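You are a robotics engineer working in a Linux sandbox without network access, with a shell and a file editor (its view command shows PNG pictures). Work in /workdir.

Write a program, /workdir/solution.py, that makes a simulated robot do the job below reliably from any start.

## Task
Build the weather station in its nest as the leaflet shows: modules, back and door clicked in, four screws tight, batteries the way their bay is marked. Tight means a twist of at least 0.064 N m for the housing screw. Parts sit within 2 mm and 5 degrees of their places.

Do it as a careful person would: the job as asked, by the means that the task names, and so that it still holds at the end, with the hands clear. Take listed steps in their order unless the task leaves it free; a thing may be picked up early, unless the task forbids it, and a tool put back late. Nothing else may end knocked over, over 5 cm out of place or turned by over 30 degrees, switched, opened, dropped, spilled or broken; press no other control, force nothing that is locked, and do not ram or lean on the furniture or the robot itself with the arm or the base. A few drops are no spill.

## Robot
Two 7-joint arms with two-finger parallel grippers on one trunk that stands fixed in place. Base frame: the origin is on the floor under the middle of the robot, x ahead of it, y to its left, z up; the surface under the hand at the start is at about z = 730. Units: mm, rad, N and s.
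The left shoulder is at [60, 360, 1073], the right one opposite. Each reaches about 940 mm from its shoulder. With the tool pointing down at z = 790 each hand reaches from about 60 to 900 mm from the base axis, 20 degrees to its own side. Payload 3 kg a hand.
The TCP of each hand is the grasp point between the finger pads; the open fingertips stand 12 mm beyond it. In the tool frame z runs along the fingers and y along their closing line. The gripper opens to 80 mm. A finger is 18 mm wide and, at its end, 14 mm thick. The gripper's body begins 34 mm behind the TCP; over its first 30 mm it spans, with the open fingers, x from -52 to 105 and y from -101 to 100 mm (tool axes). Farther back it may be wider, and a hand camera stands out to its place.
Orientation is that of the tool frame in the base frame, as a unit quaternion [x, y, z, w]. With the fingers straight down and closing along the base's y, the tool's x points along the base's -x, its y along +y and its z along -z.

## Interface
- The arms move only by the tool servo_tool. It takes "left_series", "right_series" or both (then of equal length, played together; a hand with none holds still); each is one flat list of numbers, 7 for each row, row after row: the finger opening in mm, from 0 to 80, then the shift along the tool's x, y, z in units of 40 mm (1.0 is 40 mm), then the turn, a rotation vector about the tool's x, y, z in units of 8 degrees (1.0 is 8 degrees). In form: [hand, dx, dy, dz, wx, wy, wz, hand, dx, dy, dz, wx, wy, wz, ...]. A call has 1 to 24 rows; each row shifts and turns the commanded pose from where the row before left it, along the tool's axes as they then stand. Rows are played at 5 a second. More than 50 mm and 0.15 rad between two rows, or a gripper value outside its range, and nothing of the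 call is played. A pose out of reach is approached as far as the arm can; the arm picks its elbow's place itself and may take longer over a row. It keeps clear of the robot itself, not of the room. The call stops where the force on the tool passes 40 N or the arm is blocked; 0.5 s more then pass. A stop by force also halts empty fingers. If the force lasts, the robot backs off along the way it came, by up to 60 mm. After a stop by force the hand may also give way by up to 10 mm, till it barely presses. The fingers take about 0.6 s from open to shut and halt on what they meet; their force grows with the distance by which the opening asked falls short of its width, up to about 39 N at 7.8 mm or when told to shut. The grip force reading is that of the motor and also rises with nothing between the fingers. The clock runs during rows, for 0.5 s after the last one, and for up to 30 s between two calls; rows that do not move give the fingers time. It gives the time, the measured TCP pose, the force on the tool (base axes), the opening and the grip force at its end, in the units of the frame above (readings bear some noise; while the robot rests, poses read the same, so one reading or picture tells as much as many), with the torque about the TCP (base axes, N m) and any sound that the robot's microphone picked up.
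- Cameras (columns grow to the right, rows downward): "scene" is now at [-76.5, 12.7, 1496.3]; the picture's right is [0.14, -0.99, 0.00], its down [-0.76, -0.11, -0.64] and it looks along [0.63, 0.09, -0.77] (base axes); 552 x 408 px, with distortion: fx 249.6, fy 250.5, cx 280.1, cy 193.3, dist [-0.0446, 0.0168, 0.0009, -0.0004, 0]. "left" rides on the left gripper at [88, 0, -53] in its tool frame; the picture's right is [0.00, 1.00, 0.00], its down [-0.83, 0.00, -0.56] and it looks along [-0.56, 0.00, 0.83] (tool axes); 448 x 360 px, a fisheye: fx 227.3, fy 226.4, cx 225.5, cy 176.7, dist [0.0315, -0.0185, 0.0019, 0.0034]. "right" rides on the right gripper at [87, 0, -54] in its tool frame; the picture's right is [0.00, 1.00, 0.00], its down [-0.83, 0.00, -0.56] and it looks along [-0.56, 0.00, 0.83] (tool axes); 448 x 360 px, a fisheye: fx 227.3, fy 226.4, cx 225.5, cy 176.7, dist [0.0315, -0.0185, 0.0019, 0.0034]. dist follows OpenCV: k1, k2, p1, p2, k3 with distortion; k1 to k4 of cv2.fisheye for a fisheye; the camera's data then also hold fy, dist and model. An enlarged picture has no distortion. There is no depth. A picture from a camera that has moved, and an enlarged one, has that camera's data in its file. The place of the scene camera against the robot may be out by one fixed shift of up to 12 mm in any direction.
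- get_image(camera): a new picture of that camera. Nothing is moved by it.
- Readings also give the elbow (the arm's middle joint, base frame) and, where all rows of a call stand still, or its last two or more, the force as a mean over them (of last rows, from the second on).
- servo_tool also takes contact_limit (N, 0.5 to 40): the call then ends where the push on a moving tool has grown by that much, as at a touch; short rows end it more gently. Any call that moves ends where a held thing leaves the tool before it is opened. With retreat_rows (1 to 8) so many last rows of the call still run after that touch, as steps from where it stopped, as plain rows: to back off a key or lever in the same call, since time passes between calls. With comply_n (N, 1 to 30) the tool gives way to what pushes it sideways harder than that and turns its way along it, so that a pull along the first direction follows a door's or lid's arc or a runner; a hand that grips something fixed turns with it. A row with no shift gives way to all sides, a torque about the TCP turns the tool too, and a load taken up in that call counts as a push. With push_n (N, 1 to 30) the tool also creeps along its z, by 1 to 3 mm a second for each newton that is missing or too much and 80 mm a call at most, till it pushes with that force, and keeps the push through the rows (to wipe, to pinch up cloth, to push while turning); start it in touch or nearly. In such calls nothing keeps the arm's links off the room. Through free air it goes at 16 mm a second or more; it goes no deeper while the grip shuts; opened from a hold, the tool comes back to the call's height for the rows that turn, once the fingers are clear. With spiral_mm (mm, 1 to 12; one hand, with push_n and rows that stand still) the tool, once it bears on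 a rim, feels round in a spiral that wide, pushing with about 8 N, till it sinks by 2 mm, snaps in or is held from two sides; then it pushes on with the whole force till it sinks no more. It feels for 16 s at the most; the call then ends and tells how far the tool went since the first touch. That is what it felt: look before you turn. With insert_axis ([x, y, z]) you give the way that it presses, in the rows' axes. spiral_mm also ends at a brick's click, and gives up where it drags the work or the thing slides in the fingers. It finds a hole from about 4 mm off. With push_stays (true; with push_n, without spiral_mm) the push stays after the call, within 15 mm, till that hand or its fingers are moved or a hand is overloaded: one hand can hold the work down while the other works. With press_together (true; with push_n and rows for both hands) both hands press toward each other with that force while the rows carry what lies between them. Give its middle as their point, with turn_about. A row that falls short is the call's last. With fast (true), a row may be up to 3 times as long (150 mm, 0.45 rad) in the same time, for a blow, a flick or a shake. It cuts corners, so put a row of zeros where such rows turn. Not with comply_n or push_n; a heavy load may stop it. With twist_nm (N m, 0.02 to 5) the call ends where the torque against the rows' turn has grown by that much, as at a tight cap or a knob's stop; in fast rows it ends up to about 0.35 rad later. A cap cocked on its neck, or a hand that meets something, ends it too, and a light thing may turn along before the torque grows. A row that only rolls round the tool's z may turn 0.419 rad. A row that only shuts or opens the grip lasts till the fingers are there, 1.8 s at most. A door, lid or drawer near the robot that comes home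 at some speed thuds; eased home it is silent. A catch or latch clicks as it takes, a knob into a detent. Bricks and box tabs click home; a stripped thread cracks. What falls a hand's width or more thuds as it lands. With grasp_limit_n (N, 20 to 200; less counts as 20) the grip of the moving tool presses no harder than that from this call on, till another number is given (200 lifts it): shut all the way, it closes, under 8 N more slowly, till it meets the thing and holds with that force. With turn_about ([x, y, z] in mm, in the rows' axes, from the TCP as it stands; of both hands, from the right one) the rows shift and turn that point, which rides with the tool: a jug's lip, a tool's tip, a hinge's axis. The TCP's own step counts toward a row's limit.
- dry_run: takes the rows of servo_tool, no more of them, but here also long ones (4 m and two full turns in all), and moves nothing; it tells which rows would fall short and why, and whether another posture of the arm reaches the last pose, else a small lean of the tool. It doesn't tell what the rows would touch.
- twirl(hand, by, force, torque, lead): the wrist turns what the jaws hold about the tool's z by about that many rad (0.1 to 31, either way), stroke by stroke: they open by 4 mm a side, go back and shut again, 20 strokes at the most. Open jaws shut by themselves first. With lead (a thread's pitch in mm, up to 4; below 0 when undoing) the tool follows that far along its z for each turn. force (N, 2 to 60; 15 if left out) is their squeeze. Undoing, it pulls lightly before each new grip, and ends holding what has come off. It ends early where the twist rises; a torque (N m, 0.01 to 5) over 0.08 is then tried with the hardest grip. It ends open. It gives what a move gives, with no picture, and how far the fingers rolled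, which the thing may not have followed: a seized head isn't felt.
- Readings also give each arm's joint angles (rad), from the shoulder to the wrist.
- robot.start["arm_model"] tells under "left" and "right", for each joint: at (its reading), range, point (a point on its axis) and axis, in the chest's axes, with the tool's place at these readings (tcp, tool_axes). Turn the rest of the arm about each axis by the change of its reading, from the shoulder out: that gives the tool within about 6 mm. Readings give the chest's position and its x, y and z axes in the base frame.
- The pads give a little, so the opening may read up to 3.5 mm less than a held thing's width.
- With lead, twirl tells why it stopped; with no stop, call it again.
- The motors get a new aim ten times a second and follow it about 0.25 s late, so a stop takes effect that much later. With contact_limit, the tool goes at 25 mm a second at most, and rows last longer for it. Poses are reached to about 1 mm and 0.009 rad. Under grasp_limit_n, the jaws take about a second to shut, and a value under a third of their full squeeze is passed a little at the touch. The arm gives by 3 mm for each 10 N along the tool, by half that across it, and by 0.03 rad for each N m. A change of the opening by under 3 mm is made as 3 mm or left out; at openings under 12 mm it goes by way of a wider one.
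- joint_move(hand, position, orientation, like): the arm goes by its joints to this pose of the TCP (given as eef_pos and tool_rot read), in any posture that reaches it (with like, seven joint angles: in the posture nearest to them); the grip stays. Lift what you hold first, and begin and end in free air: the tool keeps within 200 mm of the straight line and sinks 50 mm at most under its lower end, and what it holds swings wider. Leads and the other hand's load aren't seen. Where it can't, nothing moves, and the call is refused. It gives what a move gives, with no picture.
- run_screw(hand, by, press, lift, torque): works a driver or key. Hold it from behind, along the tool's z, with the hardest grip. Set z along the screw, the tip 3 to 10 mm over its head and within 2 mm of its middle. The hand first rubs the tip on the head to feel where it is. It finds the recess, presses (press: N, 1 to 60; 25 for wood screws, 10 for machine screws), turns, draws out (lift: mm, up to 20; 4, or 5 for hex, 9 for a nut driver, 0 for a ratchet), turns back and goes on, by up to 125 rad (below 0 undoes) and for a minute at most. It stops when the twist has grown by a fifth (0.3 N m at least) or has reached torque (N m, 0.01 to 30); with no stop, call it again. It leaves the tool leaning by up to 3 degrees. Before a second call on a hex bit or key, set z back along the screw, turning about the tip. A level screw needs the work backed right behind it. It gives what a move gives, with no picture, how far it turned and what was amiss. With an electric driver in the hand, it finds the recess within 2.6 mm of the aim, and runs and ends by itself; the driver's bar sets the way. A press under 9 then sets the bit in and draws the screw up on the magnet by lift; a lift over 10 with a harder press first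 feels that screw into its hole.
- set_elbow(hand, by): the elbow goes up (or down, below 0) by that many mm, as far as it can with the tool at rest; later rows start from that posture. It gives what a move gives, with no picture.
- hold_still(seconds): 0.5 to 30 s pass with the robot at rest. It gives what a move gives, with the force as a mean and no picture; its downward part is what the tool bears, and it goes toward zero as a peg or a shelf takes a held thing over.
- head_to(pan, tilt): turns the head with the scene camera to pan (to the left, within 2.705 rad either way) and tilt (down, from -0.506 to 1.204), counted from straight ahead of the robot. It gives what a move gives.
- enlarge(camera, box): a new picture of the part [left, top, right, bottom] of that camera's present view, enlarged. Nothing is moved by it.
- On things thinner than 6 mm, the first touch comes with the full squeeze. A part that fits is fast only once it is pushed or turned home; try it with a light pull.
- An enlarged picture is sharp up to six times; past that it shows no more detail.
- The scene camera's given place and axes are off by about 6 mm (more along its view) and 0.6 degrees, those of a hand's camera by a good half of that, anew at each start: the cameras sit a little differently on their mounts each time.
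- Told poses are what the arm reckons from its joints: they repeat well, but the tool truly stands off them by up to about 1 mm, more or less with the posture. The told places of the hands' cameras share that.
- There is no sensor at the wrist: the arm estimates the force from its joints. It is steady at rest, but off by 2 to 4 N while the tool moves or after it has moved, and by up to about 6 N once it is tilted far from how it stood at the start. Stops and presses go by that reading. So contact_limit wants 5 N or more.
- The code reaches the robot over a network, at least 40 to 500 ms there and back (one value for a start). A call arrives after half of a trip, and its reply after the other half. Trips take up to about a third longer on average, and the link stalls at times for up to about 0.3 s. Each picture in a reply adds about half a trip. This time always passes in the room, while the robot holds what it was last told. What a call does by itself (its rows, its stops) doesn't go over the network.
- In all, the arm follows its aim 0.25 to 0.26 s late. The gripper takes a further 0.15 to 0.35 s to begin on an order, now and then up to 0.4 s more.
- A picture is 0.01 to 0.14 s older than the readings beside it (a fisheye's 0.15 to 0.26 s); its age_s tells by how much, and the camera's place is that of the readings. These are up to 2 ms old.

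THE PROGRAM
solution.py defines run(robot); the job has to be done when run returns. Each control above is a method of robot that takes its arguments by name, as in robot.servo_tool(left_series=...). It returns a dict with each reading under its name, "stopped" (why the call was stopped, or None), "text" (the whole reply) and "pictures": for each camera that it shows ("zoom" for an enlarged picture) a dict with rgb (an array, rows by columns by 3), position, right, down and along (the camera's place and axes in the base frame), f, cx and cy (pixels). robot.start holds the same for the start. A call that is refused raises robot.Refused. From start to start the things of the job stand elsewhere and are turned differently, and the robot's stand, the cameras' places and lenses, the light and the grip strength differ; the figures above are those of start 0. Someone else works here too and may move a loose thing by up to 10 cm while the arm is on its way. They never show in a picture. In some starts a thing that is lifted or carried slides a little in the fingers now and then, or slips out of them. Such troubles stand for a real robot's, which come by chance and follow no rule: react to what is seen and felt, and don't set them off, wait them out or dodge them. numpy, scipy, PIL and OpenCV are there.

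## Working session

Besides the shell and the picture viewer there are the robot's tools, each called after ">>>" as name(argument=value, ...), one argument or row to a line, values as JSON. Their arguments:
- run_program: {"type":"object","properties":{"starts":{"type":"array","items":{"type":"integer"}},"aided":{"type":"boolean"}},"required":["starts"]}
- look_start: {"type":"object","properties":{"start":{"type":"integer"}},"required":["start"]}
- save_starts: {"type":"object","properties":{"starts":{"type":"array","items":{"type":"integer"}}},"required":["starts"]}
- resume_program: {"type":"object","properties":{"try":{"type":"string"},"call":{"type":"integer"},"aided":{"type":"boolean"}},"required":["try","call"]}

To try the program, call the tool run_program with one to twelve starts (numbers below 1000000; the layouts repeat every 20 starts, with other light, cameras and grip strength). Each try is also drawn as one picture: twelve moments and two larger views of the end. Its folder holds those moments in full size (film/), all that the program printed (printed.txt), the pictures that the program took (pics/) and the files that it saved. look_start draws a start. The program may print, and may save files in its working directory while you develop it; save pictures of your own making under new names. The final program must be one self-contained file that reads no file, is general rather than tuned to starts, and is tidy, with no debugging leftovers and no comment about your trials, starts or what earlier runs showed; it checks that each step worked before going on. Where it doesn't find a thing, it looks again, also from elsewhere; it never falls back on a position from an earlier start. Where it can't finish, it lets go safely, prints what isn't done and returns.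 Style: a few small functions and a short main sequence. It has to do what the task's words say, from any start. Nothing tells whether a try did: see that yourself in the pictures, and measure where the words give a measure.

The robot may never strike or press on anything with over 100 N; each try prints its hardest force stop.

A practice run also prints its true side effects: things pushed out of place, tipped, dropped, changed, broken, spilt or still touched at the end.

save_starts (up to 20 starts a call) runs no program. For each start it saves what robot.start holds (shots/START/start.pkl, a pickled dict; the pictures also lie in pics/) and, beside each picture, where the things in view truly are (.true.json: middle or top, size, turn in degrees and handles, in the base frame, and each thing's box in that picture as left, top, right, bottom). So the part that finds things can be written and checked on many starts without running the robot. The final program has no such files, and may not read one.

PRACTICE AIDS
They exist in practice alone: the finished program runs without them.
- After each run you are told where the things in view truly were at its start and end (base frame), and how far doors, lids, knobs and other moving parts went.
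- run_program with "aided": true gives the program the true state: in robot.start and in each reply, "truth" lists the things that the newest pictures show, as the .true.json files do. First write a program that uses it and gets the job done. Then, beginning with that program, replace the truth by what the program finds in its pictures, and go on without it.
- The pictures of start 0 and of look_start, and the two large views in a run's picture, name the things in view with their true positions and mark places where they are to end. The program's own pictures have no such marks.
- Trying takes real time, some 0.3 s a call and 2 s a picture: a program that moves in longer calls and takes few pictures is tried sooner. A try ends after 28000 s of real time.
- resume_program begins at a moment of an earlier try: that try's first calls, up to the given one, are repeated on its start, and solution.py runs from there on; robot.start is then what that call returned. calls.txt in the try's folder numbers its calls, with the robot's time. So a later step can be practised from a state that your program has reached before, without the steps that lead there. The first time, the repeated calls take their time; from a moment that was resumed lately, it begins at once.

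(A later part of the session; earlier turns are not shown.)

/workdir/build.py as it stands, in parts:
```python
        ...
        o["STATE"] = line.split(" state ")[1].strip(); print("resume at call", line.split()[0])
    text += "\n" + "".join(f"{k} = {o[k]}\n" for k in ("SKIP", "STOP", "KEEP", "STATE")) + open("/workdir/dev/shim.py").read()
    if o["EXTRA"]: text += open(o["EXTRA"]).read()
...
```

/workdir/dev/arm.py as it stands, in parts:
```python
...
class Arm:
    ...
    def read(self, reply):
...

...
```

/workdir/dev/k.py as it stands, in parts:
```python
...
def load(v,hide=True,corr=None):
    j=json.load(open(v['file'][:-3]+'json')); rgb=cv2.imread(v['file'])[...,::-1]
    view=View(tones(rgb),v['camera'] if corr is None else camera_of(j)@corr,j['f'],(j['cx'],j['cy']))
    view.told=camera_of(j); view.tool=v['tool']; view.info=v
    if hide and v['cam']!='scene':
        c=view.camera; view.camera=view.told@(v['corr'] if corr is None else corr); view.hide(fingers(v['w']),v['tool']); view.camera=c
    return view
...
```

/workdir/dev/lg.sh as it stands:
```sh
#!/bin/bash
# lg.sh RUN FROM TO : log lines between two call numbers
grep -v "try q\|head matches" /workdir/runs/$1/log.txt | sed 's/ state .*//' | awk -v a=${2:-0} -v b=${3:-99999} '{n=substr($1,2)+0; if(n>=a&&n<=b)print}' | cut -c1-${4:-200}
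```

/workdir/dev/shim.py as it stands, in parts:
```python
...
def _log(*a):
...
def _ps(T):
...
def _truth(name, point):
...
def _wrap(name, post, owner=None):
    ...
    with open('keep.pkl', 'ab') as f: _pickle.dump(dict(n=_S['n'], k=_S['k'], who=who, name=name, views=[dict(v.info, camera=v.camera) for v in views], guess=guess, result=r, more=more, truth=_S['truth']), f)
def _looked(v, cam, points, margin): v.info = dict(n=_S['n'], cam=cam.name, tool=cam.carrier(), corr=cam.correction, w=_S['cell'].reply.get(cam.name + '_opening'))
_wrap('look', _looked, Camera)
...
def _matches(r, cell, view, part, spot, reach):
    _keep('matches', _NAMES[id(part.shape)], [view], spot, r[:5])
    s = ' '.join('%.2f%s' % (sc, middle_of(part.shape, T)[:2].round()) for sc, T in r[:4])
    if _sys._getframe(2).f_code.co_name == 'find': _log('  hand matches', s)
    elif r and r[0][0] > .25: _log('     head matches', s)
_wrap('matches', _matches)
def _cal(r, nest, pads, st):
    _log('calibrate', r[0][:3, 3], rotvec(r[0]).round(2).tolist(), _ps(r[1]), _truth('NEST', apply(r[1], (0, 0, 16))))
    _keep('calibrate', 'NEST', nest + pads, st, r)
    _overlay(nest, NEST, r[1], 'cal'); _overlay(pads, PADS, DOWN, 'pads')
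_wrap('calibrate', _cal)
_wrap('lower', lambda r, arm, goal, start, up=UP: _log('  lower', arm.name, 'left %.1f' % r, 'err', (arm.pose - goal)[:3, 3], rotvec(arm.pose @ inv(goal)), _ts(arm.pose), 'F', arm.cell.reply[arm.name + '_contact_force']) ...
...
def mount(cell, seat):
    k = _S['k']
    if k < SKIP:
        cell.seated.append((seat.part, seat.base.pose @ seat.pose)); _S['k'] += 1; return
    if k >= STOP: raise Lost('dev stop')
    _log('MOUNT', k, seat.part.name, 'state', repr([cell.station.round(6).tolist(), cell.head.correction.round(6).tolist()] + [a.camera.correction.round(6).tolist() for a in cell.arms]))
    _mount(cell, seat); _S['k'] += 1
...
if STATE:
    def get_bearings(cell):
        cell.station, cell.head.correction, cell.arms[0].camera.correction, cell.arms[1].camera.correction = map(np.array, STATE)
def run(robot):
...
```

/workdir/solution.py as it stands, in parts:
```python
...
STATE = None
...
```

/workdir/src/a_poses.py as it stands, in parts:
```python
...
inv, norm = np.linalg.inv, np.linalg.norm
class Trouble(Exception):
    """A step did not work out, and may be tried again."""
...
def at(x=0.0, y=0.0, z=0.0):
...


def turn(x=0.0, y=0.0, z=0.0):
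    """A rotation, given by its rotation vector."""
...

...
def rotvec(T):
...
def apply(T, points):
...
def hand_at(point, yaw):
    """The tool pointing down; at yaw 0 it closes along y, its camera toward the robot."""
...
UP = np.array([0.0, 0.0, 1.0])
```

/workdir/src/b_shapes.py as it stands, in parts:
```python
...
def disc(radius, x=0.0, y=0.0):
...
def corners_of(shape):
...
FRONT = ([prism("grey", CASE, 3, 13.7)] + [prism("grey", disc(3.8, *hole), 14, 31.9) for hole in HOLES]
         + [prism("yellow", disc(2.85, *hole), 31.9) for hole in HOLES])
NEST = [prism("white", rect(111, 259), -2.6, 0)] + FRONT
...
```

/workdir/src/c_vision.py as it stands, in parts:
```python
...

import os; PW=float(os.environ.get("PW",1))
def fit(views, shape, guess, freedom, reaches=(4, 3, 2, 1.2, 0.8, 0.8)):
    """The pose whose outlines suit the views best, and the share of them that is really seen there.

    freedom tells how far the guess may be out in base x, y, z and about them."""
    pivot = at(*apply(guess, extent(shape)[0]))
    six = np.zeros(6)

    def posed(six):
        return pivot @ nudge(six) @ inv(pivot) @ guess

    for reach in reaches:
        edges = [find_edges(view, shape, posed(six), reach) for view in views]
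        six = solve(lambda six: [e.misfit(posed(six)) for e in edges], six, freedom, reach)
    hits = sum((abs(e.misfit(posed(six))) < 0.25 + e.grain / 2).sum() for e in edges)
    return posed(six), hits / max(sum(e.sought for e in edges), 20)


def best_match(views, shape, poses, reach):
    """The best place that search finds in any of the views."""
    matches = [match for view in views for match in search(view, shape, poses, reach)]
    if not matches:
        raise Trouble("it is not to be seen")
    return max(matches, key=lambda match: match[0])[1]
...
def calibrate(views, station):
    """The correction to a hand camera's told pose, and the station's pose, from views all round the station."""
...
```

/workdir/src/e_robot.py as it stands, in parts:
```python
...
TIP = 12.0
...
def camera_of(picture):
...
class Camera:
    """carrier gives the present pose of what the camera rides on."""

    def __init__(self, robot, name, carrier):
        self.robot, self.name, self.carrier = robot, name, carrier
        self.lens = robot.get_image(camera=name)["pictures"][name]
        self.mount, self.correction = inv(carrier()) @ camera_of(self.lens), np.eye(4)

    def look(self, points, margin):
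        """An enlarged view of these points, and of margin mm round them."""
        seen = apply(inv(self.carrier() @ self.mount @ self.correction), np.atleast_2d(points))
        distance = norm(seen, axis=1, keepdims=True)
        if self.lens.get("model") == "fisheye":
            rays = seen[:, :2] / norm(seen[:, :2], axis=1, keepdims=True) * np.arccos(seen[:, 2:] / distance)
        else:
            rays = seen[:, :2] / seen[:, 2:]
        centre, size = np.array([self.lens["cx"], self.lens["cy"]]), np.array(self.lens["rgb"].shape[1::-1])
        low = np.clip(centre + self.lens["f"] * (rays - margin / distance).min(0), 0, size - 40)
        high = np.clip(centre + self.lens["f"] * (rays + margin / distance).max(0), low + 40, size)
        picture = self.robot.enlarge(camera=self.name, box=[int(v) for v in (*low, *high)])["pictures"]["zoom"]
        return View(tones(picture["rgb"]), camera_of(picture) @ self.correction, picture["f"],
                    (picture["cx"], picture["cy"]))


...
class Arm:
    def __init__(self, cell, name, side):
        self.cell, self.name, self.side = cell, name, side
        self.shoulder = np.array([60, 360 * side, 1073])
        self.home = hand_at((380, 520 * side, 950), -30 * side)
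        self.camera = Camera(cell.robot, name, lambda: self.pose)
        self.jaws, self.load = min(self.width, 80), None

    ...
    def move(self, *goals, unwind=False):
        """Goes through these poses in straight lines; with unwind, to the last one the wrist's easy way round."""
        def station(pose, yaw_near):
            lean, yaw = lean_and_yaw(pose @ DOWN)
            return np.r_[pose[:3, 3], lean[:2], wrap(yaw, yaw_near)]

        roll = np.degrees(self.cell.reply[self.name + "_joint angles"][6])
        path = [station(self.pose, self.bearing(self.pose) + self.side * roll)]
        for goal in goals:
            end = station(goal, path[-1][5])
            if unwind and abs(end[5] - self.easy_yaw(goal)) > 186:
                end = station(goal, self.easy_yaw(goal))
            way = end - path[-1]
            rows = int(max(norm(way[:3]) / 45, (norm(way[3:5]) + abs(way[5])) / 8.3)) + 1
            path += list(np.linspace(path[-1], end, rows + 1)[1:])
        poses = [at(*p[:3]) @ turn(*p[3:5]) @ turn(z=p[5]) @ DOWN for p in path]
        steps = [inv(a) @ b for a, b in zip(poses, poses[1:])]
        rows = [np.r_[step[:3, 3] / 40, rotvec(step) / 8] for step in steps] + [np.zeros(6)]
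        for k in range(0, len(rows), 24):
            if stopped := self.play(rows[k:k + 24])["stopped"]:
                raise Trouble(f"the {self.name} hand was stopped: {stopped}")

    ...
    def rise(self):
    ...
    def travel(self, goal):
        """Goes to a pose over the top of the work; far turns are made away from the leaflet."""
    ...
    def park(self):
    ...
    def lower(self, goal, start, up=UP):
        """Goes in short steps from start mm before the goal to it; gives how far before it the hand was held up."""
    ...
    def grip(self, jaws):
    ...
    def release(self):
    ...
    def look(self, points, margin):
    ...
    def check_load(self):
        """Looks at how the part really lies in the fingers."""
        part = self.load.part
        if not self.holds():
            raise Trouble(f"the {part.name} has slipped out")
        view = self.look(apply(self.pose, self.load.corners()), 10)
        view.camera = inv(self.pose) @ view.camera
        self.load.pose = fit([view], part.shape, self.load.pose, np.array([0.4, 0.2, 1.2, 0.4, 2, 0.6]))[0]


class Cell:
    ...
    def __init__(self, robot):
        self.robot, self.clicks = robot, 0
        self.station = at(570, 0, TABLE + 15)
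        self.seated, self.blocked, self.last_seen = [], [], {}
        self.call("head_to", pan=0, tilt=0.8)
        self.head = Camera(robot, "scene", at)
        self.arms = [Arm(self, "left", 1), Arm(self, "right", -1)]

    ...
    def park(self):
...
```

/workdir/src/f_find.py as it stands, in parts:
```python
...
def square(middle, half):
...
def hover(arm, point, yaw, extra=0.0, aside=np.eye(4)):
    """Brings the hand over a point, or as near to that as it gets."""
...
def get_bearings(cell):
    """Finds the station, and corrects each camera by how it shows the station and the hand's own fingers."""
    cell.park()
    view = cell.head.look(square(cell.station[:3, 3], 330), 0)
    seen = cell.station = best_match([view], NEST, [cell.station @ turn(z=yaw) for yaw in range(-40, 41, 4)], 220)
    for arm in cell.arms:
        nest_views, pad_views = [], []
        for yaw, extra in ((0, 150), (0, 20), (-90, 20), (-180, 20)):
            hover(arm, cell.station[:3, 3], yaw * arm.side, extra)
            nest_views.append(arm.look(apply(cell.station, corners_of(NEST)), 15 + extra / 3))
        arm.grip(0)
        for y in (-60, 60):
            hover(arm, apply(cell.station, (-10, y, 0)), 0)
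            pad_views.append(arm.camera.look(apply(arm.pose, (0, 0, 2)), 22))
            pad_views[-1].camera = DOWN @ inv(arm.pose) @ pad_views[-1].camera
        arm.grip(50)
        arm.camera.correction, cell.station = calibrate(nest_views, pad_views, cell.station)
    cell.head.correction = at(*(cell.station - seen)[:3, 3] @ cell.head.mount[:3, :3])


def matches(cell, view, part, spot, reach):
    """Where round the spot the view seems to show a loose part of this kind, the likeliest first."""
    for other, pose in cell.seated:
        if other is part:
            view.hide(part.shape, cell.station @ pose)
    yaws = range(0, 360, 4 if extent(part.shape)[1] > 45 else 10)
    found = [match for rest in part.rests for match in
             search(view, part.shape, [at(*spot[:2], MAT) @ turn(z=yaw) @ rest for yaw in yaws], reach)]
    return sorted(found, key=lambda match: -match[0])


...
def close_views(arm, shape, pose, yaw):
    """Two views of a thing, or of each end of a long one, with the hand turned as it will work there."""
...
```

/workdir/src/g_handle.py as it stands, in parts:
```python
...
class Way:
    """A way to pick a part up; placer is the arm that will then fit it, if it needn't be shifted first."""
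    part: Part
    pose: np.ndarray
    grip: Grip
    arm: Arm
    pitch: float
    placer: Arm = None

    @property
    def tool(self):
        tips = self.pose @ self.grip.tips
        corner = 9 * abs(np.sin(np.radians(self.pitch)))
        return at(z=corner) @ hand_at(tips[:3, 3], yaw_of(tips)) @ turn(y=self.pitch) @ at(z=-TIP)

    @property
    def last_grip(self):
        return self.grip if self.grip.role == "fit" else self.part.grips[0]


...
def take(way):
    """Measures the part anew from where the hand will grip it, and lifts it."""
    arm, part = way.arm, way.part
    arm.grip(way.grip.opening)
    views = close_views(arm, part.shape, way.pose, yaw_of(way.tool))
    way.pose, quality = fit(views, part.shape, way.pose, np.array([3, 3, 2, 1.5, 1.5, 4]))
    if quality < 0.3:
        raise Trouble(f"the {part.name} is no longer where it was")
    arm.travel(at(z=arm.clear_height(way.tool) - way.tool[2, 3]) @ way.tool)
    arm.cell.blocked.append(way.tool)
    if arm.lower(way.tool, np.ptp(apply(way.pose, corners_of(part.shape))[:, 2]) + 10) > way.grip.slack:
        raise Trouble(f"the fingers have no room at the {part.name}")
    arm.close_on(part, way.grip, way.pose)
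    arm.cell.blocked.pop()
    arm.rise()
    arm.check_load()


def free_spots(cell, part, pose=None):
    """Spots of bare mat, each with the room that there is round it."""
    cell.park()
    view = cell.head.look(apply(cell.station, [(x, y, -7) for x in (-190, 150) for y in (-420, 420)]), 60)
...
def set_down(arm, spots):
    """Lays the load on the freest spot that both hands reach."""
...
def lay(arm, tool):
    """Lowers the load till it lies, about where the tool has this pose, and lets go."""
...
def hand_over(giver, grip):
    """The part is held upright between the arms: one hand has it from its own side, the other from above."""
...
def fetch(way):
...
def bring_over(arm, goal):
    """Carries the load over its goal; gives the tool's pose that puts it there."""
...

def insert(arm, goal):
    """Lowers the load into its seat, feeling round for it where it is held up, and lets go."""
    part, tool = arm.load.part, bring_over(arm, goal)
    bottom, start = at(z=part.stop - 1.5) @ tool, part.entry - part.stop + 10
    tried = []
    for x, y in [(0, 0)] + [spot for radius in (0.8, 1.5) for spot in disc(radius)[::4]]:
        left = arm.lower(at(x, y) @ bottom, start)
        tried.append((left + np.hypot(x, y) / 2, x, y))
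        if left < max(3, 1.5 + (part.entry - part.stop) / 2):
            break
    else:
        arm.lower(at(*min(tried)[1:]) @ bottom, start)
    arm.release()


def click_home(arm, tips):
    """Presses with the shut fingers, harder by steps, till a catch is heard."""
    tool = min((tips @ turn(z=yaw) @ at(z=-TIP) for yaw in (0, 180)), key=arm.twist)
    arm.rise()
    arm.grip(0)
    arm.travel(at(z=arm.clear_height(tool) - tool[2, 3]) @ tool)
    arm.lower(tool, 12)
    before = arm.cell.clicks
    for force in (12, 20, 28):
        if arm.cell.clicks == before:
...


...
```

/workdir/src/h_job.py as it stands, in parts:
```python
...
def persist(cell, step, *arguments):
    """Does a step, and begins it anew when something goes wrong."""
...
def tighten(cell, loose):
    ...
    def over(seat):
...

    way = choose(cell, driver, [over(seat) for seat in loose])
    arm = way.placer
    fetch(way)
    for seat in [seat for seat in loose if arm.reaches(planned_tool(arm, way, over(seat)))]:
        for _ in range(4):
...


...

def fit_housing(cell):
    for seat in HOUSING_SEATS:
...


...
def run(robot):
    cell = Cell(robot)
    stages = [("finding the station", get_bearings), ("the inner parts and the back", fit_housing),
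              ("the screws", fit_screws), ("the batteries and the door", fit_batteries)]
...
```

```bash
cd /workdir && python3 - <<'E'
p='src/c_vision.py'; s=open(p).read()
s=s.replace('import os; PW=float(os.environ.get("PW",1))\n','').replace(' ** PW)',')')
open(p,'w').write(s)

p='src/e_robot.py'; s=open(p).read()
s=s.replace('''    """carrier gives the present pose of what the camera rides on."""
''','''    """carrier gives the told pose of what the camera rides on.

    Told poses are put right by a correction in the camera's frame, and a shift that the carrier shares."""
''')
s=s.replace('''        self.mount, self.correction = inv(carrier()) @ camera_of(self.lens), np.eye(4)
''','''        self.mount = inv(carrier()) @ camera_of(self.lens)
        self.shift, self.correction = np.eye(4), np.eye(4)
''')
s=s.replace('inv(self.carrier() @ self.mount @ self.correction)','inv(self.shift @ self.carrier() @ self.mount @ self.correction)')
s=s.replace('camera_of(picture) @ self.correction, picture["f"],','self.shift @ camera_of(picture) @ self.correction, picture["f"],')
s=s.replace('''Camera(cell.robot, name, lambda: self.pose)''','''Camera(cell.robot, name, self.told_pose)''')
s=s.replace('''    @property
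    def pose(self):
        pose = at(''','''    def told_pose(self):
        pose = at(''')
s=s.replace('''        return pose

    @property
    def width''','''        return pose

    @property
    def pose(self):
        return self.camera.shift @ self.told_pose()

    @property
    def width''')
s=s.replace('''for step in steps] + [np.zeros(6)]
''','''for step in steps] + [np.zeros(6)] * min(len(steps), 3)
''')
s=s.replace('view.camera = inv(self.pose) @ view.camera','view.camera = self.camera.mount @ self.camera.correction')
open(p,'w').write(s)

p='src/f_find.py'; s=open(p).read()
a=s.index('def get_bearings'); b=s.index('def matches')
s=s[:a]+'''def feel_level(arm, station):
    """How much higher than expected the shut fingers meet the nest's plate."""
    tool = hand_at(apply(station, (-48, 40, TIP + 1.3)), 0)
    arm.grip(0)
    arm.travel(at(z=50) @ tool)
    excess = arm.lower(at(z=-6) @ tool, 15) - 6
    arm.rise()
    return excess


def get_bearings(cell):
    """Finds the station, and corrects each camera and hand so that all of them have it at the same place."""
    cell.park()
    view = cell.head.look(square(cell.station[:3, 3], 330), 0)
    seen = cell.station = best_match([view], NEST, [cell.station @ turn(z=yaw) for yaw in range(-40, 41, 4)], 220)
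    for arm in cell.arms:
        arm.grip(60)
        hover(arm, cell.station[:3, 3], 0, 130)
        view = arm.look(apply(cell.station, corners_of(NEST)), 50)
        rough = best_match([view], NEST, [cell.station @ turn(z=yaw) for yaw in range(-6, 7, 2)], 60)
        views = [view for yaw in (0, -90, -180) for view in close_views(arm, FRONT, rough, yaw * arm.side)]
        correction, station = calibrate(views, rough)
        if fit(views, FRONT, station, np.ones(6))[1] < 0.5:
            raise Trouble("the station is not seen clearly")
        if arm is cell.arms[0]:
            cell.station = station
        excess = feel_level(arm, station) * UP
        arm.camera.correction = arm.camera.correction @ at(*excess @ views[0].camera[:3, :3]) @ correction
        arm.camera.shift = at(*(cell.station - station)[:3, 3] - excess) @ arm.camera.shift
    cell.head.shift = at(*(cell.station - seen)[:3, 3]) @ cell.head.shift


'''+s[b:]
open(p,'w').write(s)

p='src/g_handle.py'; s=open(p).read()
a=s.index('def insert'); b=s.index('def click_home')
s=s[:a]+'''def insert(arm, goal):
    """Lowers the load into its seat and lets go; where it is held up, it is lifted and aimed anew."""
    part = arm.load.part
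    for aside in [(0, 0), (0, 0)] + disc(0.7)[::6]:
        tool = at(*aside, part.stop - 1.5) @ bring_over(arm, goal)
        if arm.lower(tool, part.entry - part.stop + 10) < 2 + max((part.entry - part.stop) / 2, 1.5):
            return arm.release()
    raise Trouble(f"the {part.name} does not go in")


'''+s[b:]
open(p,'w').write(s)

p='src/h_job.py'; s=open(p).read()
s=s.replace('''    for arm in cell.arms:
        if arm.load:
            set_down(arm, free_spots(cell, arm.load.part))
''','''    for arm in cell.arms:
        if arm.load and arm.load.part is driver:
            put_driver_back(arm)
        elif arm.load:
            set_down(arm, free_spots(cell, arm.load.part))


def put_driver_back(arm):
    way = arm.cell.driver_from
    arm.check_load()
    if arm.load.grip.role == "fit":
        hand_over(arm, way.grip)
        arm = arm.other
    lay(arm, way.pose @ inv(arm.load.pose))
''')
s=s.replace('''    arm = way.placer
    fetch(way)
    for seat in [''','''    arm, cell.driver_from = way.placer, cell.driver_from or way
    fetch(way)
    for seat in [''')
s=s.replace('''    arm.check_load()
    hand_over(arm, way.grip)
    lay(way.arm, way.pose @ inv(way.arm.load.pose))


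def battery''','''    put_driver_back(arm)


def battery''')
s=s.replace('''def fit_housing(cell):''','''def find_station(cell):
    persist(cell, get_bearings)


def fit_housing(cell):''').replace('("finding the station", get_bearings)','("finding the station", find_station)')
open(p,'w').write(s)
p='src/e_robot.py'; s=open(p).read()
s=s.replace("self.seated, self.blocked, self.last_seen = [], [], {}","self.seated, self.blocked, self.last_seen, self.driver_from = [], [], {}, None")
open(p,'w').write(s)

p='dev/shim.py'; s=open(p).read()
a=s.index('def _cal('); b=s.index("_wrap('calibrate'")
s=s[:a]+'''def _cal(r, nest, st):
    _log('calibrate', r[0][:3, 3], rotvec(r[0]).round(2).tolist(), _ps(r[1]), _truth('NEST', apply(r[1], (0, 0, 16))))
_wrap('feel_level', lambda r, *a: _log('level', r))
'''+s[b:]
s=s.replace("tool=cam.carrier(), corr=cam.correction,","tool=cam.shift @ cam.carrier(), corr=cam.correction, shift=cam.shift, mount=cam.mount,")
s=s.replace("repr([cell.station.round(6).tolist(), cell.head.correction.round(6).tolist()] + [a.camera.correction.round(6).tolist() for a in cell.arms])","repr([T.round(6).tolist() for T in [cell.station] + [T for c in (cell.head, cell.arms[0].camera, cell.arms[1].camera) for T in (c.shift, c.correction, c.mount)]])")
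s=s.replace("        cell.station, cell.head.correction, cell.arms[0].camera.correction, cell.arms[1].camera.correction = map(np.array, STATE)","        cell.station, *R = map(np.array, STATE)\n        for k, c in enumerate((cell.head, cell.arms[0].camera, cell.arms[1].camera)): c.shift, c.correction, c.mount = R[3 * k:3 * k + 3]")
s=s.replace("r[0][0] > .25: _log","r[0][0] > .25: _log")
open(p,'w').write(s)
p='dev/k.py'; s=open(p).read()
s=s.replace("view.told=camera_of(j);","view.told=v.get('shift',np.eye(4))@camera_of(j);")
open(p,'w').write(s)
E
python3 build.py dev KEEP=1 STOP=8
```

```text
1338 lines
```

>>> run_program(
  starts=[0,4,8,13],
  aided=true,
)

```text
start 0: the program ran to its end; ended at 659 s after 442 calls; force stops 1, the hardest at 40 N; side effects: none; picture: runs/046_start0/film.png
truly, at the start (base frame, mm): display glass middle [466.0, 350.0, 747.0], turned -90.0 degrees; backlight panel middle [550.0, 350.0, 747.0], turned -90.0 degrees; speaker middle [563.0, -278.0, 745.0], turned -109.0 degrees; main board middle [668.0, -195.0, 752.0], turned -90.0 degrees; key block middle [606.0, -220.0, 749.0], turned 24.0 degrees; radio module middle [673.0, -63.0, 745.0], turned -158.0 degrees; pressure module middle [626.0, -79.0, 744.0], turned 35.0 degrees; station back housing middle [668.0, 355.0, 750.0], turned -90.0 degrees; housing screw middle [461.0, -21.0, 741.0], turned 53.0 degrees; housing screw middle [472.0, 28.0, 741.0], turned 149.0 degrees; housing screw middle [484.0, -34.0, 741.0], turned 178.0 degrees; battery door middle [483.0, -160.0, 749.0], turned -90.0 degrees; black and copper battery middle [477.0, -90.0, 745.0], turned 123.0 degrees; black and copper battery middle [619.0, -320.0, 745.0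], turned 78.0 degrees; screw rack middle [468.0, 150.0, 743.0], turned 0.0 degrees; glass rest middle [508.0, 350.0, 742.0], turned -90.0 degrees
truly, at the end (base frame, mm): display glass middle [569.0, 90.0, 750.0], turned -90.0 degrees; backlight panel middle [528.0, -145.0, 745.0], turned -91.0 degrees; speaker middle [563.0, -278.0, 745.0], turned -109.0 degrees; main board middle [668.0, -195.0, 752.0], turned -90.0 degrees; key block middle [606.0, -220.0, 749.0], turned 24.0 degrees; radio module middle [673.0, -63.0, 745.0], turned -158.0 degrees; pressure module middle [626.0, -79.0, 744.0], turned 34.0 degrees; station back housing middle [668.0, 355.0, 750.0], turned -90.0 degrees; housing screw middle [461.0, -20.0, 741.0], turned 108.0 degrees; housing screw middle [471.0, 28.0, 741.0], turned -156.0 degrees; housing screw middle [484.0, -35.0, 741.0], turned -127.0 degrees; battery door middle [489.0, -157.0, 749.0], turned -97.0 degrees; black and copper battery middle [477.0, -90.0, 745.0], turned 123.0 degrees; black and copper battery middle [619.0, -320.0, 745.0], turned 78.0 degrees; glass rest middle [508.0, 350.0, 742.0], turned -90.0 degrees; shield roof middle [645.0, 548.0, 738.0], turned -90.0 degrees
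#207 k1 Trying again: the backlight has slid in the fingers.
#248 k1 Trying again: the backlight was not gripped.
#280 k1 Trying again: the fingers have no room at the backlight.
#312 k1 Trying again: the fingers have no room at the backlight.
#344 k1 Trying again: the fingers have no room at the backlight.
#376 k1 Trying again: the fingers have no room at the backlight.
#408 k1 Trying again: the fingers have no room at the backlight.
#440 k1 Trying again: the fingers have no room at the backlight.
#441 k1 Stopped, because it went wrong again and again. Not done: the inner parts and the back; the screws; the batteries and the door.
#442 k1 real 491 s, cpu 10 s, sim 659 s

start 4: the program ran to its end; ended at 1225 s after 779 calls; force stops 1, the hardest at 152 N; side effects: none; picture: runs/046_start4/film.png
truly, at the start (base frame, mm): display glass middle [566.0, 250.0, 747.0], turned -90.0 degrees; backlight panel middle [650.0, 250.0, 747.0], turned -90.0 degrees; speaker middle [673.0, -385.0, 745.0], turned -90.0 degrees; main board middle [768.0, -295.0, 752.0], turned -90.0 degrees; key block middle [644.0, -337.0, 749.0], turned -179.0 degrees; radio module middle [799.0, -1.0, 745.0], turned -24.0 degrees; pressure module middle [781.0, -404.0, 744.0], turned 37.0 degrees; station back housing middle [768.0, 255.0, 750.0], turned -90.0 degrees; battery door middle [583.0, -260.0, 749.0], turned -90.0 degrees; black and copper battery middle [706.0, -259.0, 745.0], turned 107.0 degrees; black and copper battery middle [584.0, -423.0, 745.0], turned 148.0 degrees; cover rest middle [583.0, -260.0, 742.0], turned -90.0 degrees; battery cradle middle [573.0, -365.0, 742.0], turned -90.0 degrees; cross screwdriver middle [518.0, -110.0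, 753.0], turned -90.0 degrees; screw rack middle [568.0, 50.0, 743.0], turned 0.0 degrees; glass rest middle [608.0, 250.0, 742.0], turned -90.0 degrees
truly, at the end (base frame, mm): display glass middle [669.0, -10.0, 750.0], turned -90.0 degrees; backlight panel middle [669.0, -11.0, 753.0], turned -90.0 degrees; speaker middle [668.0, -122.0, 756.0], turned -126.0 degrees; main board middle [669.0, -29.0, 763.0], turned -90.0 degrees; key block middle [669.0, -28.0, 770.0], turned -89.0 degrees; radio module middle [520.0, 149.0, 745.0], turned -70.0 degrees; pressure module middle [781.0, -404.0, 744.0], turned 37.0 degrees; station back housing middle [768.0, 255.0, 750.0], turned -90.0 degrees; battery door middle [583.0, -260.0, 749.0], turned -90.0 degrees; black and copper battery middle [706.0, -259.0, 745.0], turned 107.0 degrees; black and copper battery middle [584.0, -423.0, 745.0], turned 148.0 degrees; battery cradle middle [573.0, -365.0, 742.0], turned -90.0 degrees; cover rest middle [583.0, -260.0, 742.0], turned -90.0 degrees; blue plug middle [724.0, -500.0, 736.0], turned 0.0 degrees; glass rest middle [608.0, 250.0, 742.0], turned -90.0 degrees; spacer middle [734.0, 550.0, 743.0], turned -90.0 degrees
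#756 k5 Trying again: the right hand was stopped: stopped in row 4 (right hand): the force on the tool passed its limit at 152 N (the readings are from after the stop); the commanded pose is now the measured one.
#778 k5 Stopped, because the radio module lies where no hand can take it. Not done: the inner parts and the back; the screws; the batteries and the door.
#779 k5 real 904 s, cpu 73 s, sim 1225 s

start 8: the program ran to its end; ended at 863 s after 624 calls; force stops 0; side effects: none; picture: runs/046_start8/film.png
truly, at the start (base frame, mm): display glass middle [566.0, 200.0, 747.0], turned -90.0 degrees; backlight panel middle [650.0, 200.0, 747.0], turned -90.0 degrees; speaker middle [702.0, -443.0, 745.0], turned -71.0 degrees; main board middle [768.0, -345.0, 752.0], turned -90.0 degrees; key block middle [644.0, -380.0, 749.0], turned -76.0 degrees; radio module middle [799.0, -105.0, 745.0], turned 54.0 degrees; pressure module middle [506.0, -499.0, 737.0], turned 100.0 degrees; station back housing middle [768.0, 205.0, 750.0], turned -90.0 degrees; battery door middle [583.0, -310.0, 749.0], turned -90.0 degrees; black and copper battery middle [509.0, -356.0, 745.0], turned -130.0 degrees; black and copper battery middle [711.0, -389.0, 745.0], turned -88.0 degrees; screw rack middle [568.0, 0.0, 743.0], turned 0.0 degrees; battery cradle middle [573.0, -415.0, 742.0], turned -90.0 degrees; glass rest middle [608.0, 200.0, 742.0], turned -90.0 degrees; cover rest middle [583.0, -310.0, 742.0], turned -90.0 degrees; cross screwdriver middle [518.0, -160.0, 753.0], turned -90.0 degrees
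truly, at the end (base frame, mm): display glass middle [667.0, -60.0, 750.0], turned -90.0 degrees; backlight panel middle [668.0, -60.0, 753.0], turned -90.0 degrees; speaker middle [667.0, -171.0, 756.0], turned -121.0 degrees; main board middle [667.0, -79.0, 763.0], turned -90.0 degrees; key block middle [667.0, -73.0, 768.0], turned 90.0 degrees; radio module middle [517.0, 101.0, 745.0], turned 90.0 degrees; pressure module middle [506.0, -499.0, 737.0], turned 100.0 degrees; station back housing middle [768.0, 205.0, 750.0], turned -90.0 degrees; battery door middle [583.0, -310.0, 749.0], turned -90.0 degrees; black and copper battery middle [509.0, -356.0, 745.0], turned -130.0 degrees; black and copper battery middle [711.0, -389.0, 745.0], turned -88.0 degrees; battery cradle middle [573.0, -415.0, 742.0], turned -90.0 degrees; cover rest middle [583.0, -310.0, 742.0], turned -90.0 degrees; blue plug middle [724.0, -550.0, 736.0], turned 0.0 degrees; spacer middle [734.0, 500.0, 743.0], turned -90.0 degrees; shield roof middle [745.0, 398.0, 738.0], turned -90.0 degrees
truly, parts that move: logger switch slides from 0 (shut) to 22 (open) mm: 0 at the start, 0 to 0 on the way, 0 at the end
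#623 k5 Stopped, because no radio module is to be found. Not done: the inner parts and the back; the screws; the batteries and the door.
#624 k5 real 665 s, cpu 37 s, sim 863 s

start 13: the program ran to its end; ended at 1147 s after 916 calls; force stops 0; side effects: none; picture: runs/046_start13/film.png
truly, at the start (base frame, mm): display glass middle [466.0, 400.0, 747.0], turned -90.0 degrees; backlight panel middle [550.0, 400.0, 747.0], turned -90.0 degrees; speaker middle [564.0, -251.0, 745.0], turned 79.0 degrees; main board middle [668.0, -145.0, 752.0], turned -90.0 degrees; key block middle [547.0, -175.0, 749.0], turned 135.0 degrees; radio module middle [519.0, -298.0, 742.0], turned 132.0 degrees; pressure module middle [396.0, -207.0, 744.0], turned 173.0 degrees; station back housing middle [668.0, 405.0, 750.0], turned -90.0 degrees; housing screw middle [468.0, 251.0, 750.0], turned -90.0 degrees; housing screw middle [484.0, 103.0, 741.0], turned -123.0 degrees; housing screw middle [477.0, 59.0, 741.0], turned -79.0 degrees; housing screw middle [468.0, 149.0, 750.0], turned -90.0 degrees; battery door middle [483.0, -110.0, 749.0], turned -90.0 degrees; black and copper battery middle [415.0, -147.0, 745.0], turned 102.0 degrees; black and copper battery middle [594.0, -126.0, 745.0], turned 161.0 degrees; cover rest middle [483.0, -110.0, 742.0], turned -90.0 degrees
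truly, at the end (base frame, mm): display glass middle [569.0, 139.0, 750.0], turned -90.0 degrees; backlight panel middle [568.0, 139.0, 753.0], turned -90.0 degrees; speaker middle [570.0, 27.0, 756.0], turned 27.0 degrees; main board middle [569.0, 121.0, 763.0], turned -90.0 degrees; key block middle [570.0, 122.0, 770.0], turned 90.0 degrees; radio module middle [670.0, -26.0, 745.0], turned -77.0 degrees; pressure module middle [396.0, -207.0, 744.0], turned 173.0 degrees; station back housing middle [668.0, 405.0, 750.0], turned -90.0 degrees; housing screw middle [484.0, 103.0, 741.0], turned -123.0 degrees; housing screw middle [477.0, 59.0, 741.0], turned -79.0 degrees; battery door middle [483.0, -110.0, 749.0], turned -90.0 degrees; black and copper battery middle [415.0, -147.0, 745.0], turned 102.0 degrees; black and copper battery middle [594.0, -126.0, 745.0], turned 161.0 degrees; glass rest middle [508.0, 400.0, 742.0], turned -90.0 degrees; shield roof middle [645.0, 598.0, 738.0], turned -90.0 degrees; blue plug middle [624.0, -350.0, 736.0], turned 0.0 degrees
#531 k5 Trying again: the radio module is not home.
#589 k5 Trying again: the radio module is not home.
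#645 k5 Trying again: the radio module is not home.
#702 k5 Trying again: the radio module is not home.
#759 k5 Trying again: the radio module is not home.
#816 k5 Trying again: the radio module is not home.
#873 k5 Trying again: the radio module is not home.
#903 k5 Trying again: the radio module has slid in the fingers.
#915 k5 Stopped, because it went wrong again and again. Not done: the inner parts and the back; the screws; the batteries and the door.
#916 k5 real 993 s, cpu 27 s, sim 1146 s
```

```bash
cd /workdir && dev/lg.sh 046_start0 0 282 230
```

```text
#1 1s     head_to right  [504.7, -178.3, 1046.6] F [0.1, 0.1, 0.0] 
#34 50s calibrate [2.7 5.  4.9] [0.31, 0.08, 0.1] [568.2  74.6 745. ] lean[0.  0.1] yaw-0.1 TRUE d=[ 0.2 -0.4 -0. ] yaw-90.0 tilt0
#34 50s   fit get_bearings FRONT q0.81 moved [ 0. -0.  0.] [0.  0.1 0. ] [568.2  74.6 745. ] lean[0.  0.2] yaw-0.1 TRUE d=[ 0.2 -0.3  1.5] yaw-90.0 tilt0
#43 68s   lower left left 6.1 err [-0.9  0.1  6.3] [ 0.  -0.3  0. ] [519.4 114.8 758.7] lean[ 0.  -0.3] yaw0 F [-1.2, 0.6, 1.5]
#44 70s level 0.09653604895095214
#72 116s calibrate [ 1.9  1.9 -3.9] [0.5, 0.11, -0.08] [566.5  76.  745. ] lean[-0.   0.1] yaw0.0 TRUE d=[-1.4  1.   0. ] yaw-90.0 tilt0
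#72 116s   fit get_bearings FRONT q0.80 moved [0. 0. 0.] [-0.  0.  0.] [566.5  76.  745. ] lean[-0.   0.1] yaw0.0 TRUE d=[-1.4  1.1  1.5] yaw-90.0 tilt0
#82 135s   lower right left 4.5 err [0.6 0.8 4.6] [-0.1 -0.1 -0.1] [519.1 116.8 757. ] lean[-0.1 -0.1] yaw-0 F [0.1, 1.3, 3.6]
#83 137s level -1.4877370913249024
#83 137s MOUNT 0 display glass
#96 150s   hand matches 0.53[470. 346.] 0.15[587. 420.] 0.15[580. 284.] 0.14[359. 438.]
#104 160s   identify left GLASS q0.90 [466.4 349.9 745.8] lean[-0.1  1.1] yaw-0.1 TRUE d=[ 0.4 -0.1  0.3] yaw-90.0 tilt0
#112 173s   fit locate FRONT q0.82 moved [-0.1  0.  -0.2] [-0.   0.1  0. ] [568.1  74.6 744.8] lean[0.  0.2] yaw-0.1 TRUE d=[ 0.1 -0.3  1.3] yaw-90.0 tilt0
#112 173s  TAKE display glass fit left pitch 0 placer left twist 43 stretch 336
#121 185s   fit take GLASS q0.85 moved [ 0.1 -0.   0.1] [ 0.1 -1.4  0. ] [466.5 349.9 745.9] lean[ 0.  -0.3] yaw-0.0 TRUE d=[ 0.5 -0.1  0.4] yaw-90.0 tilt0
#127 194s   lower left left -0.2 err [-1.  -0.3 -0.2] [0.2 0.2 0.2] [465.5 344.9 758.2] lean[0.2 0.2] yaw-90 F [-0.5, 1.5, 0.4]
#128 196s   gripped left display glass fit w 42.2 slip [ 0.3  0.  -0.2] [ 0.  -0.1  0. ]
#130 197s   fit check_load GLASS q0.94 moved [0.2 0.4 0.2] [-0.2 -0.2  0.5]
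#130 197s     slip [0.4 0.3 0. ] [-0.2 -0.3  0.5] w 42.2 TRUE d=[ 1.  -0.4 -1. ] yaw-90.0 tilt0
#132 201s   fit check_load GLASS q0.75 moved [ 0.1  0.3 -1.3] [-0.1  1.1  0.3]
#132 201s     slip [ 0.5  0.6 -1.1] [-0.3  0.8  0.8] w 42.2 TRUE d=[ 0.7 -0.4  1.1] yaw-90.0 tilt0
#138 209s   lower left left 2.8 err [ 0.1 -1.6  3.1] [-0.1 -0.3 -0.1] [567.7  82.9 771.3] lean[-0.8  0.2] yaw-89 F [-1.9, 2.5, 3.7]
#149 223s   fit locate FRONT q0.80 moved [ 0.7 -0.1  0.1] [-0.  0.  0.] [568.7  74.6 744.9] lean[-0.   0.2] yaw-0.0 TRUE d=[-0.2 -0.4  1.4] yaw-90.0 tilt0
#149 223s   fit is_seated GLASS q0.48 moved [0.7 0.2 0.5] [-0.2  0.4 -0.2] [569.4  89.8 748.9] lean[-0.2  0.5] yaw-0.3 TRUE d=[ 0.5 -0.2  0.4] yaw-90.0 tilt0
#149 223s   SEATED True
#149 223s MOUNT 1 backlight
#162 236s   hand matches 0.49[554. 345.] 0.29[671. 298.]
#170 247s   identify left BACKLIGHT q0.95 [550.3 349.9 745.8] lean[ 0. -0.] yaw-0.1 TRUE d=[ 0.3 -0.4  0.3] yaw-90.0 tilt0
#178 259s   fit locate FRONT q0.80 moved [0.  0.1 0. ] [ 0. -0.  0.] [568.7  74.6 744.9] lean[0.  0.2] yaw-0.0 TRUE d=[-0.2 -0.3  1.4] yaw-90.0 tilt0
#178 259s  TAKE backlight fit left pitch 0 placer left twist 43 stretch 417
#187 271s   fit take BACKLIGHT q0.94 moved [-0.1  0.1  0.2] [-0.2  0.2  0.1] [550.3 349.9 746.1] lean[-0.1  0.2] yaw-0.1 TRUE d=[ 0.3 -0.3  0.6] yaw-90.0 tilt0
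#193 280s   lower left left -0.1 err [-0.1  0.1 -0.1] [ 0.2 -0.  -0.1] [550.2 345.3 758.5] lean[ 0.2 -0. ] yaw-90 F [-1.3, 0.1, 2.1]
#194 281s   gripped left backlight fit w 42.2 slip [-0.1  0.  -0.2] [-0.  -0.3  0. ]
#196 283s   fit check_load BACKLIGHT q0.91 moved [0.  0.3 0. ] [-0.1  0.   0.4]
#196 283s     slip [-0.1  0.2 -0.2] [-0.1 -0.2  0.4] w 42.2 TRUE d=[ 0.3 -0.3 -0.3] yaw-90.0 tilt0
#198 286s   fit check_load BACKLIGHT q0.67 moved [-0.   0.3 -2. ] [-0.   1.7  0.4]
#198 286s     slip [-0.1  0.5 -2.1] [-0.1  1.5  0.8] w 42.2 TRUE d=[ 0.2 -0.4  2. ] yaw-90.0 tilt0
#204 294s   lower left left 3.6 err [ 0.4 -0.   4.2] [-0.2 -0.1 -0. ] [568.8  85.3 771.6] lean[-1.7  0.2] yaw-89 F [-0.6, 0.5, 3.6]
#207 297s   fit check_load BACKLIGHT q0.75 moved [ 0.   0.3 -1.1] [0.  0.9 0.3]
#207 297s     slip [-0.1  0.7 -3.1] [-0.1  2.3  1.1] w 42.2 TRUE d=[ 1.7 -0.7  3.1] yaw-89.0 tilt1
#207 297s PRINT Trying again: the backlight has slid in the fingers.
#213 311s   lower left left 14.3 err [ 0.3 -0.2 14.7] [ 0.  -0.3 -0.5] [ 493.9 -150.5  763.2] lean[-2.3 -0.1] yaw-95 F [0.2, 1.4, 2.8]
#215 314s MOUNT 1 backlight
#218 323s   hand matches 0.36[ 502. -150.] 0.22[466. -40.] 0.20[543. -59.] 0.12[ 436. -260.]
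#226 333s   identify right BACKLIGHT q0.98 [ 496.4 -146.8  750.3] lean[1.5 9.9] yaw-3.3 TRUE d=[ 0.6 -1.1 -0.2] yaw-93.0 tilt10
#228 338s  TAKE backlight fit right pitch 0 placer None twist 16 stretch 409
#237 352s   fit take BACKLIGHT q0.93 moved [-0.3 -0.6  0.2] [ 0.2 -0.2 -0.1] [ 496.1 -147.4  750.5] lean[1.8 9.7] yaw-3.3 TRUE d=[ 0.4 -1.7 -0. ] yaw-93.0 tilt10
#246 364s   lower right left 0.7 err [-0.2  0.5  0.7] [ 0.2 -0.1 -0.4] [ 495.7 -151.7  763.6] lean[ 0.2 -0.1] yaw86 F [-2.3, 0.3, -0.5]
#247 366s     servo_tool right  [494.9, -149.7, 764.7] F [-1.5, 1.1, -0.1] right joints allow a turn about the tool's z of: [3.84, -3.316] | stops so far: 1, the hardest at 40 N | stopped in row 1 (right hand): the force on the to
#248 367s     servo_tool right  [494.8, -149.7, 764.9] F [-1.8, 1.2, -0.1] right joints allow a turn about the tool's z of: [3.84, -3.316] | stops so far: 1, the hardest at 40 N
#248 367s PRINT Trying again: the backlight was not gripped.
#249 369s     servo_tool right  [494.9, -149.7, 803.9] F [-1.3, -0.2, -0.9] right joints allow a turn about the tool's z of: [3.84, -3.316] | stops so far: 1, the hardest at 40 N
#249 369s MOUNT 1 backlight
#250 372s     servo_tool right  [495.0, -145.9, 893.1] F [-2.2, 0.2, 0.3] right joints allow a turn about the tool's z of: [2.094, -3.665] | stops so far: 1, the hardest at 40 N
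#251 372s   hand matches 0.36[ 533. -147.] 0.11[ 438. -261.]
#252 375s     servo_tool right  [571.5, -153.0, 823.5] F [-1.1, 0.9, -1.4] right joints allow a turn about the tool's z of: [2.793, -4.363] | stops so far: 1, the hardest at 40 N
#254 377s     servo_tool right  [531.4, -197.3, 803.8] F [-1.2, 1.6, 0.7] right joints allow a turn about the tool's z of: [2.967, -4.363] | stops so far: 1, the hardest at 40 N
#256 380s     servo_tool right  [572.0, -48.4, 823.3] F [-3.1, 1.4, 0.7] right joints allow a turn about the tool's z of: [2.618, -4.363] | stops so far: 1, the hardest at 40 N
#258 383s     servo_tool right  [531.3, -94.0, 803.3] F [-0.4, 0.0, -1.2] right joints allow a turn about the tool's z of: [2.618, -4.363] | stops so far: 1, the hardest at 40 N
#259 383s   identify right BACKLIGHT q0.99 [ 527.6 -146.9  743.6] lean[-0.9 15.5] yaw-0.2 TRUE d=[ 0.  -1.1  0.1] yaw-90.0 tilt15
#260 388s     servo_tool right  [379.3, -519.5, 948.1] F [-2.2, 1.2, 0.8] right joints allow a turn about the tool's z of: [2.967, -3.491] | stops so far: 1, the hardest at 40 N
#261 388s  TAKE backlight fit right pitch 0 placer None twist 21 stretch 438
#262 391s     servo_tool right  [379.3, -519.5, 948.1] F [-2.2, 1.2, 0.7] right joints allow a turn about the tool's z of: [2.967, -3.491] | stops so far: 1, the hardest at 40 N
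#263 394s     servo_tool right  [500.1, -142.2, 823.7] F [0.9, 1.7, -0.1] right joints allow a turn about the tool's z of: [3.84, -3.316] | stops so far: 1, the hardest at 40 N
#265 397s     servo_tool right  [527.3, -198.1, 802.9] F [-3.2, -0.1, 0.5] right joints allow a turn about the tool's z of: [4.014, -3.142] | stops so far: 1, the hardest at 40 N
#267 400s     servo_tool right  [500.9, -38.5, 823.5] F [-1.3, 2.9, -0.9] right joints allow a turn about the tool's z of: [3.665, -3.316] | stops so far: 1, the hardest at 40 N
#269 402s     servo_tool right  [526.6, -93.7, 803.2] F [-0.2, 0.3, -0.7] right joints allow a turn about the tool's z of: [3.84, -3.316] | stops so far: 1, the hardest at 40 N
#270 402s   fit take BACKLIGHT q0.93 moved [ 0.  -0.4 -0.1] [ 0.1 -0.7 -0. ] [ 527.6 -147.3  743.5] lean[-0.8 14.7] yaw-0.2 TRUE d=[ 0.  -1.5 -0. ] yaw-90.0 tilt15
#271 405s     servo_tool right  [526.0, -150.0, 803.9] F [-1.3, 0.5, 0.9] right joints allow a turn about the tool's z of: [4.014, -3.142] | stops so far: 1, the hardest at 40 N
#272 406s     servo_tool right  [526.1, -151.0, 780.5] F [-1.8, 0.6, 0.6] right joints allow a turn about the tool's z of: [4.014, -3.316] | stops so far: 1, the hardest at 40 N
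#273 407s     servo_tool right  [526.2, -151.0, 777.2] F [-1.4, 1.1, 0.5] right joints allow a turn about the tool's z of: [4.014, -3.316] | stops so far: 1, the hardest at 40 N
#274 408s     servo_tool right  [526.2, -150.0, 774.3] F [-0.7, 0.4, 0.4] right joints allow a turn about the tool's z of: [4.014, -3.316] | stops so far: 1, the hardest at 40 N
#275 410s     servo_tool right  [525.8, -151.1, 770.8] F [0.2, 0.1, -0.9] right joints allow a turn about the tool's z of: [4.014, -3.316] | stops so far: 1, the hardest at 40 N
#276 411s     servo_tool right  [526.4, -150.2, 767.4] F [0.1, 0.1, -0.2] right joints allow a turn about the tool's z of: [4.014, -3.316] | stops so far: 1, the hardest at 40 N
#277 412s     servo_tool right  [526.0, -150.9, 764.0] F [-0.7, 0.2, 0.7] right joints allow a turn about the tool's z of: [4.014, -3.316] | stops so far: 1, the hardest at 40 N
#278 413s     servo_tool right  [526.9, -150.1, 762.5] F [-2.0, -0.1, 5.0] right joints allow a turn about the tool's z of: [4.014, -3.316] | stops so far: 1, the hardest at 40 N
#279 415s     servo_tool right  [526.9, -150.3, 761.8] F [-1.7, 0.6, 13.0] right joints allow a turn about the tool's z of: [4.014, -3.316] | stops so far: 1, the hardest at 40 N
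#280 416s     servo_tool right  [526.7, -150.4, 762.7] F [-0.6, 1.0, 6.0] right joints allow a turn about the tool's z of: [4.014, -3.316] | stops so far: 1, the hardest at 40 N
#280 416s   lower right left 7.2 err [0.6 0.2 8.1] [-0.   0.  -0.2] [ 528.3 -151.8  764.2] lean[ 0. -0.] yaw90 F [-0.6, 1.0, 6.0]
#280 416s PRINT Trying again: the fingers have no room at the backlight.
#281 417s     servo_tool right  [525.2, -151.0, 800.6] F [-0.8, 0.3, -0.6] right joints allow a turn about the tool's z of: [4.014, -3.316] | stops so far: 1, the hardest at 40 N
#281 417s MOUNT 1 backlight
#282 421s     servo_tool right  [526.6, -145.5, 893.5] F [-1.9, -1.4, -0.7] right joints allow a turn about the tool's z of: [2.793, -3.665] | stops so far: 1, the hardest at 40 N
```

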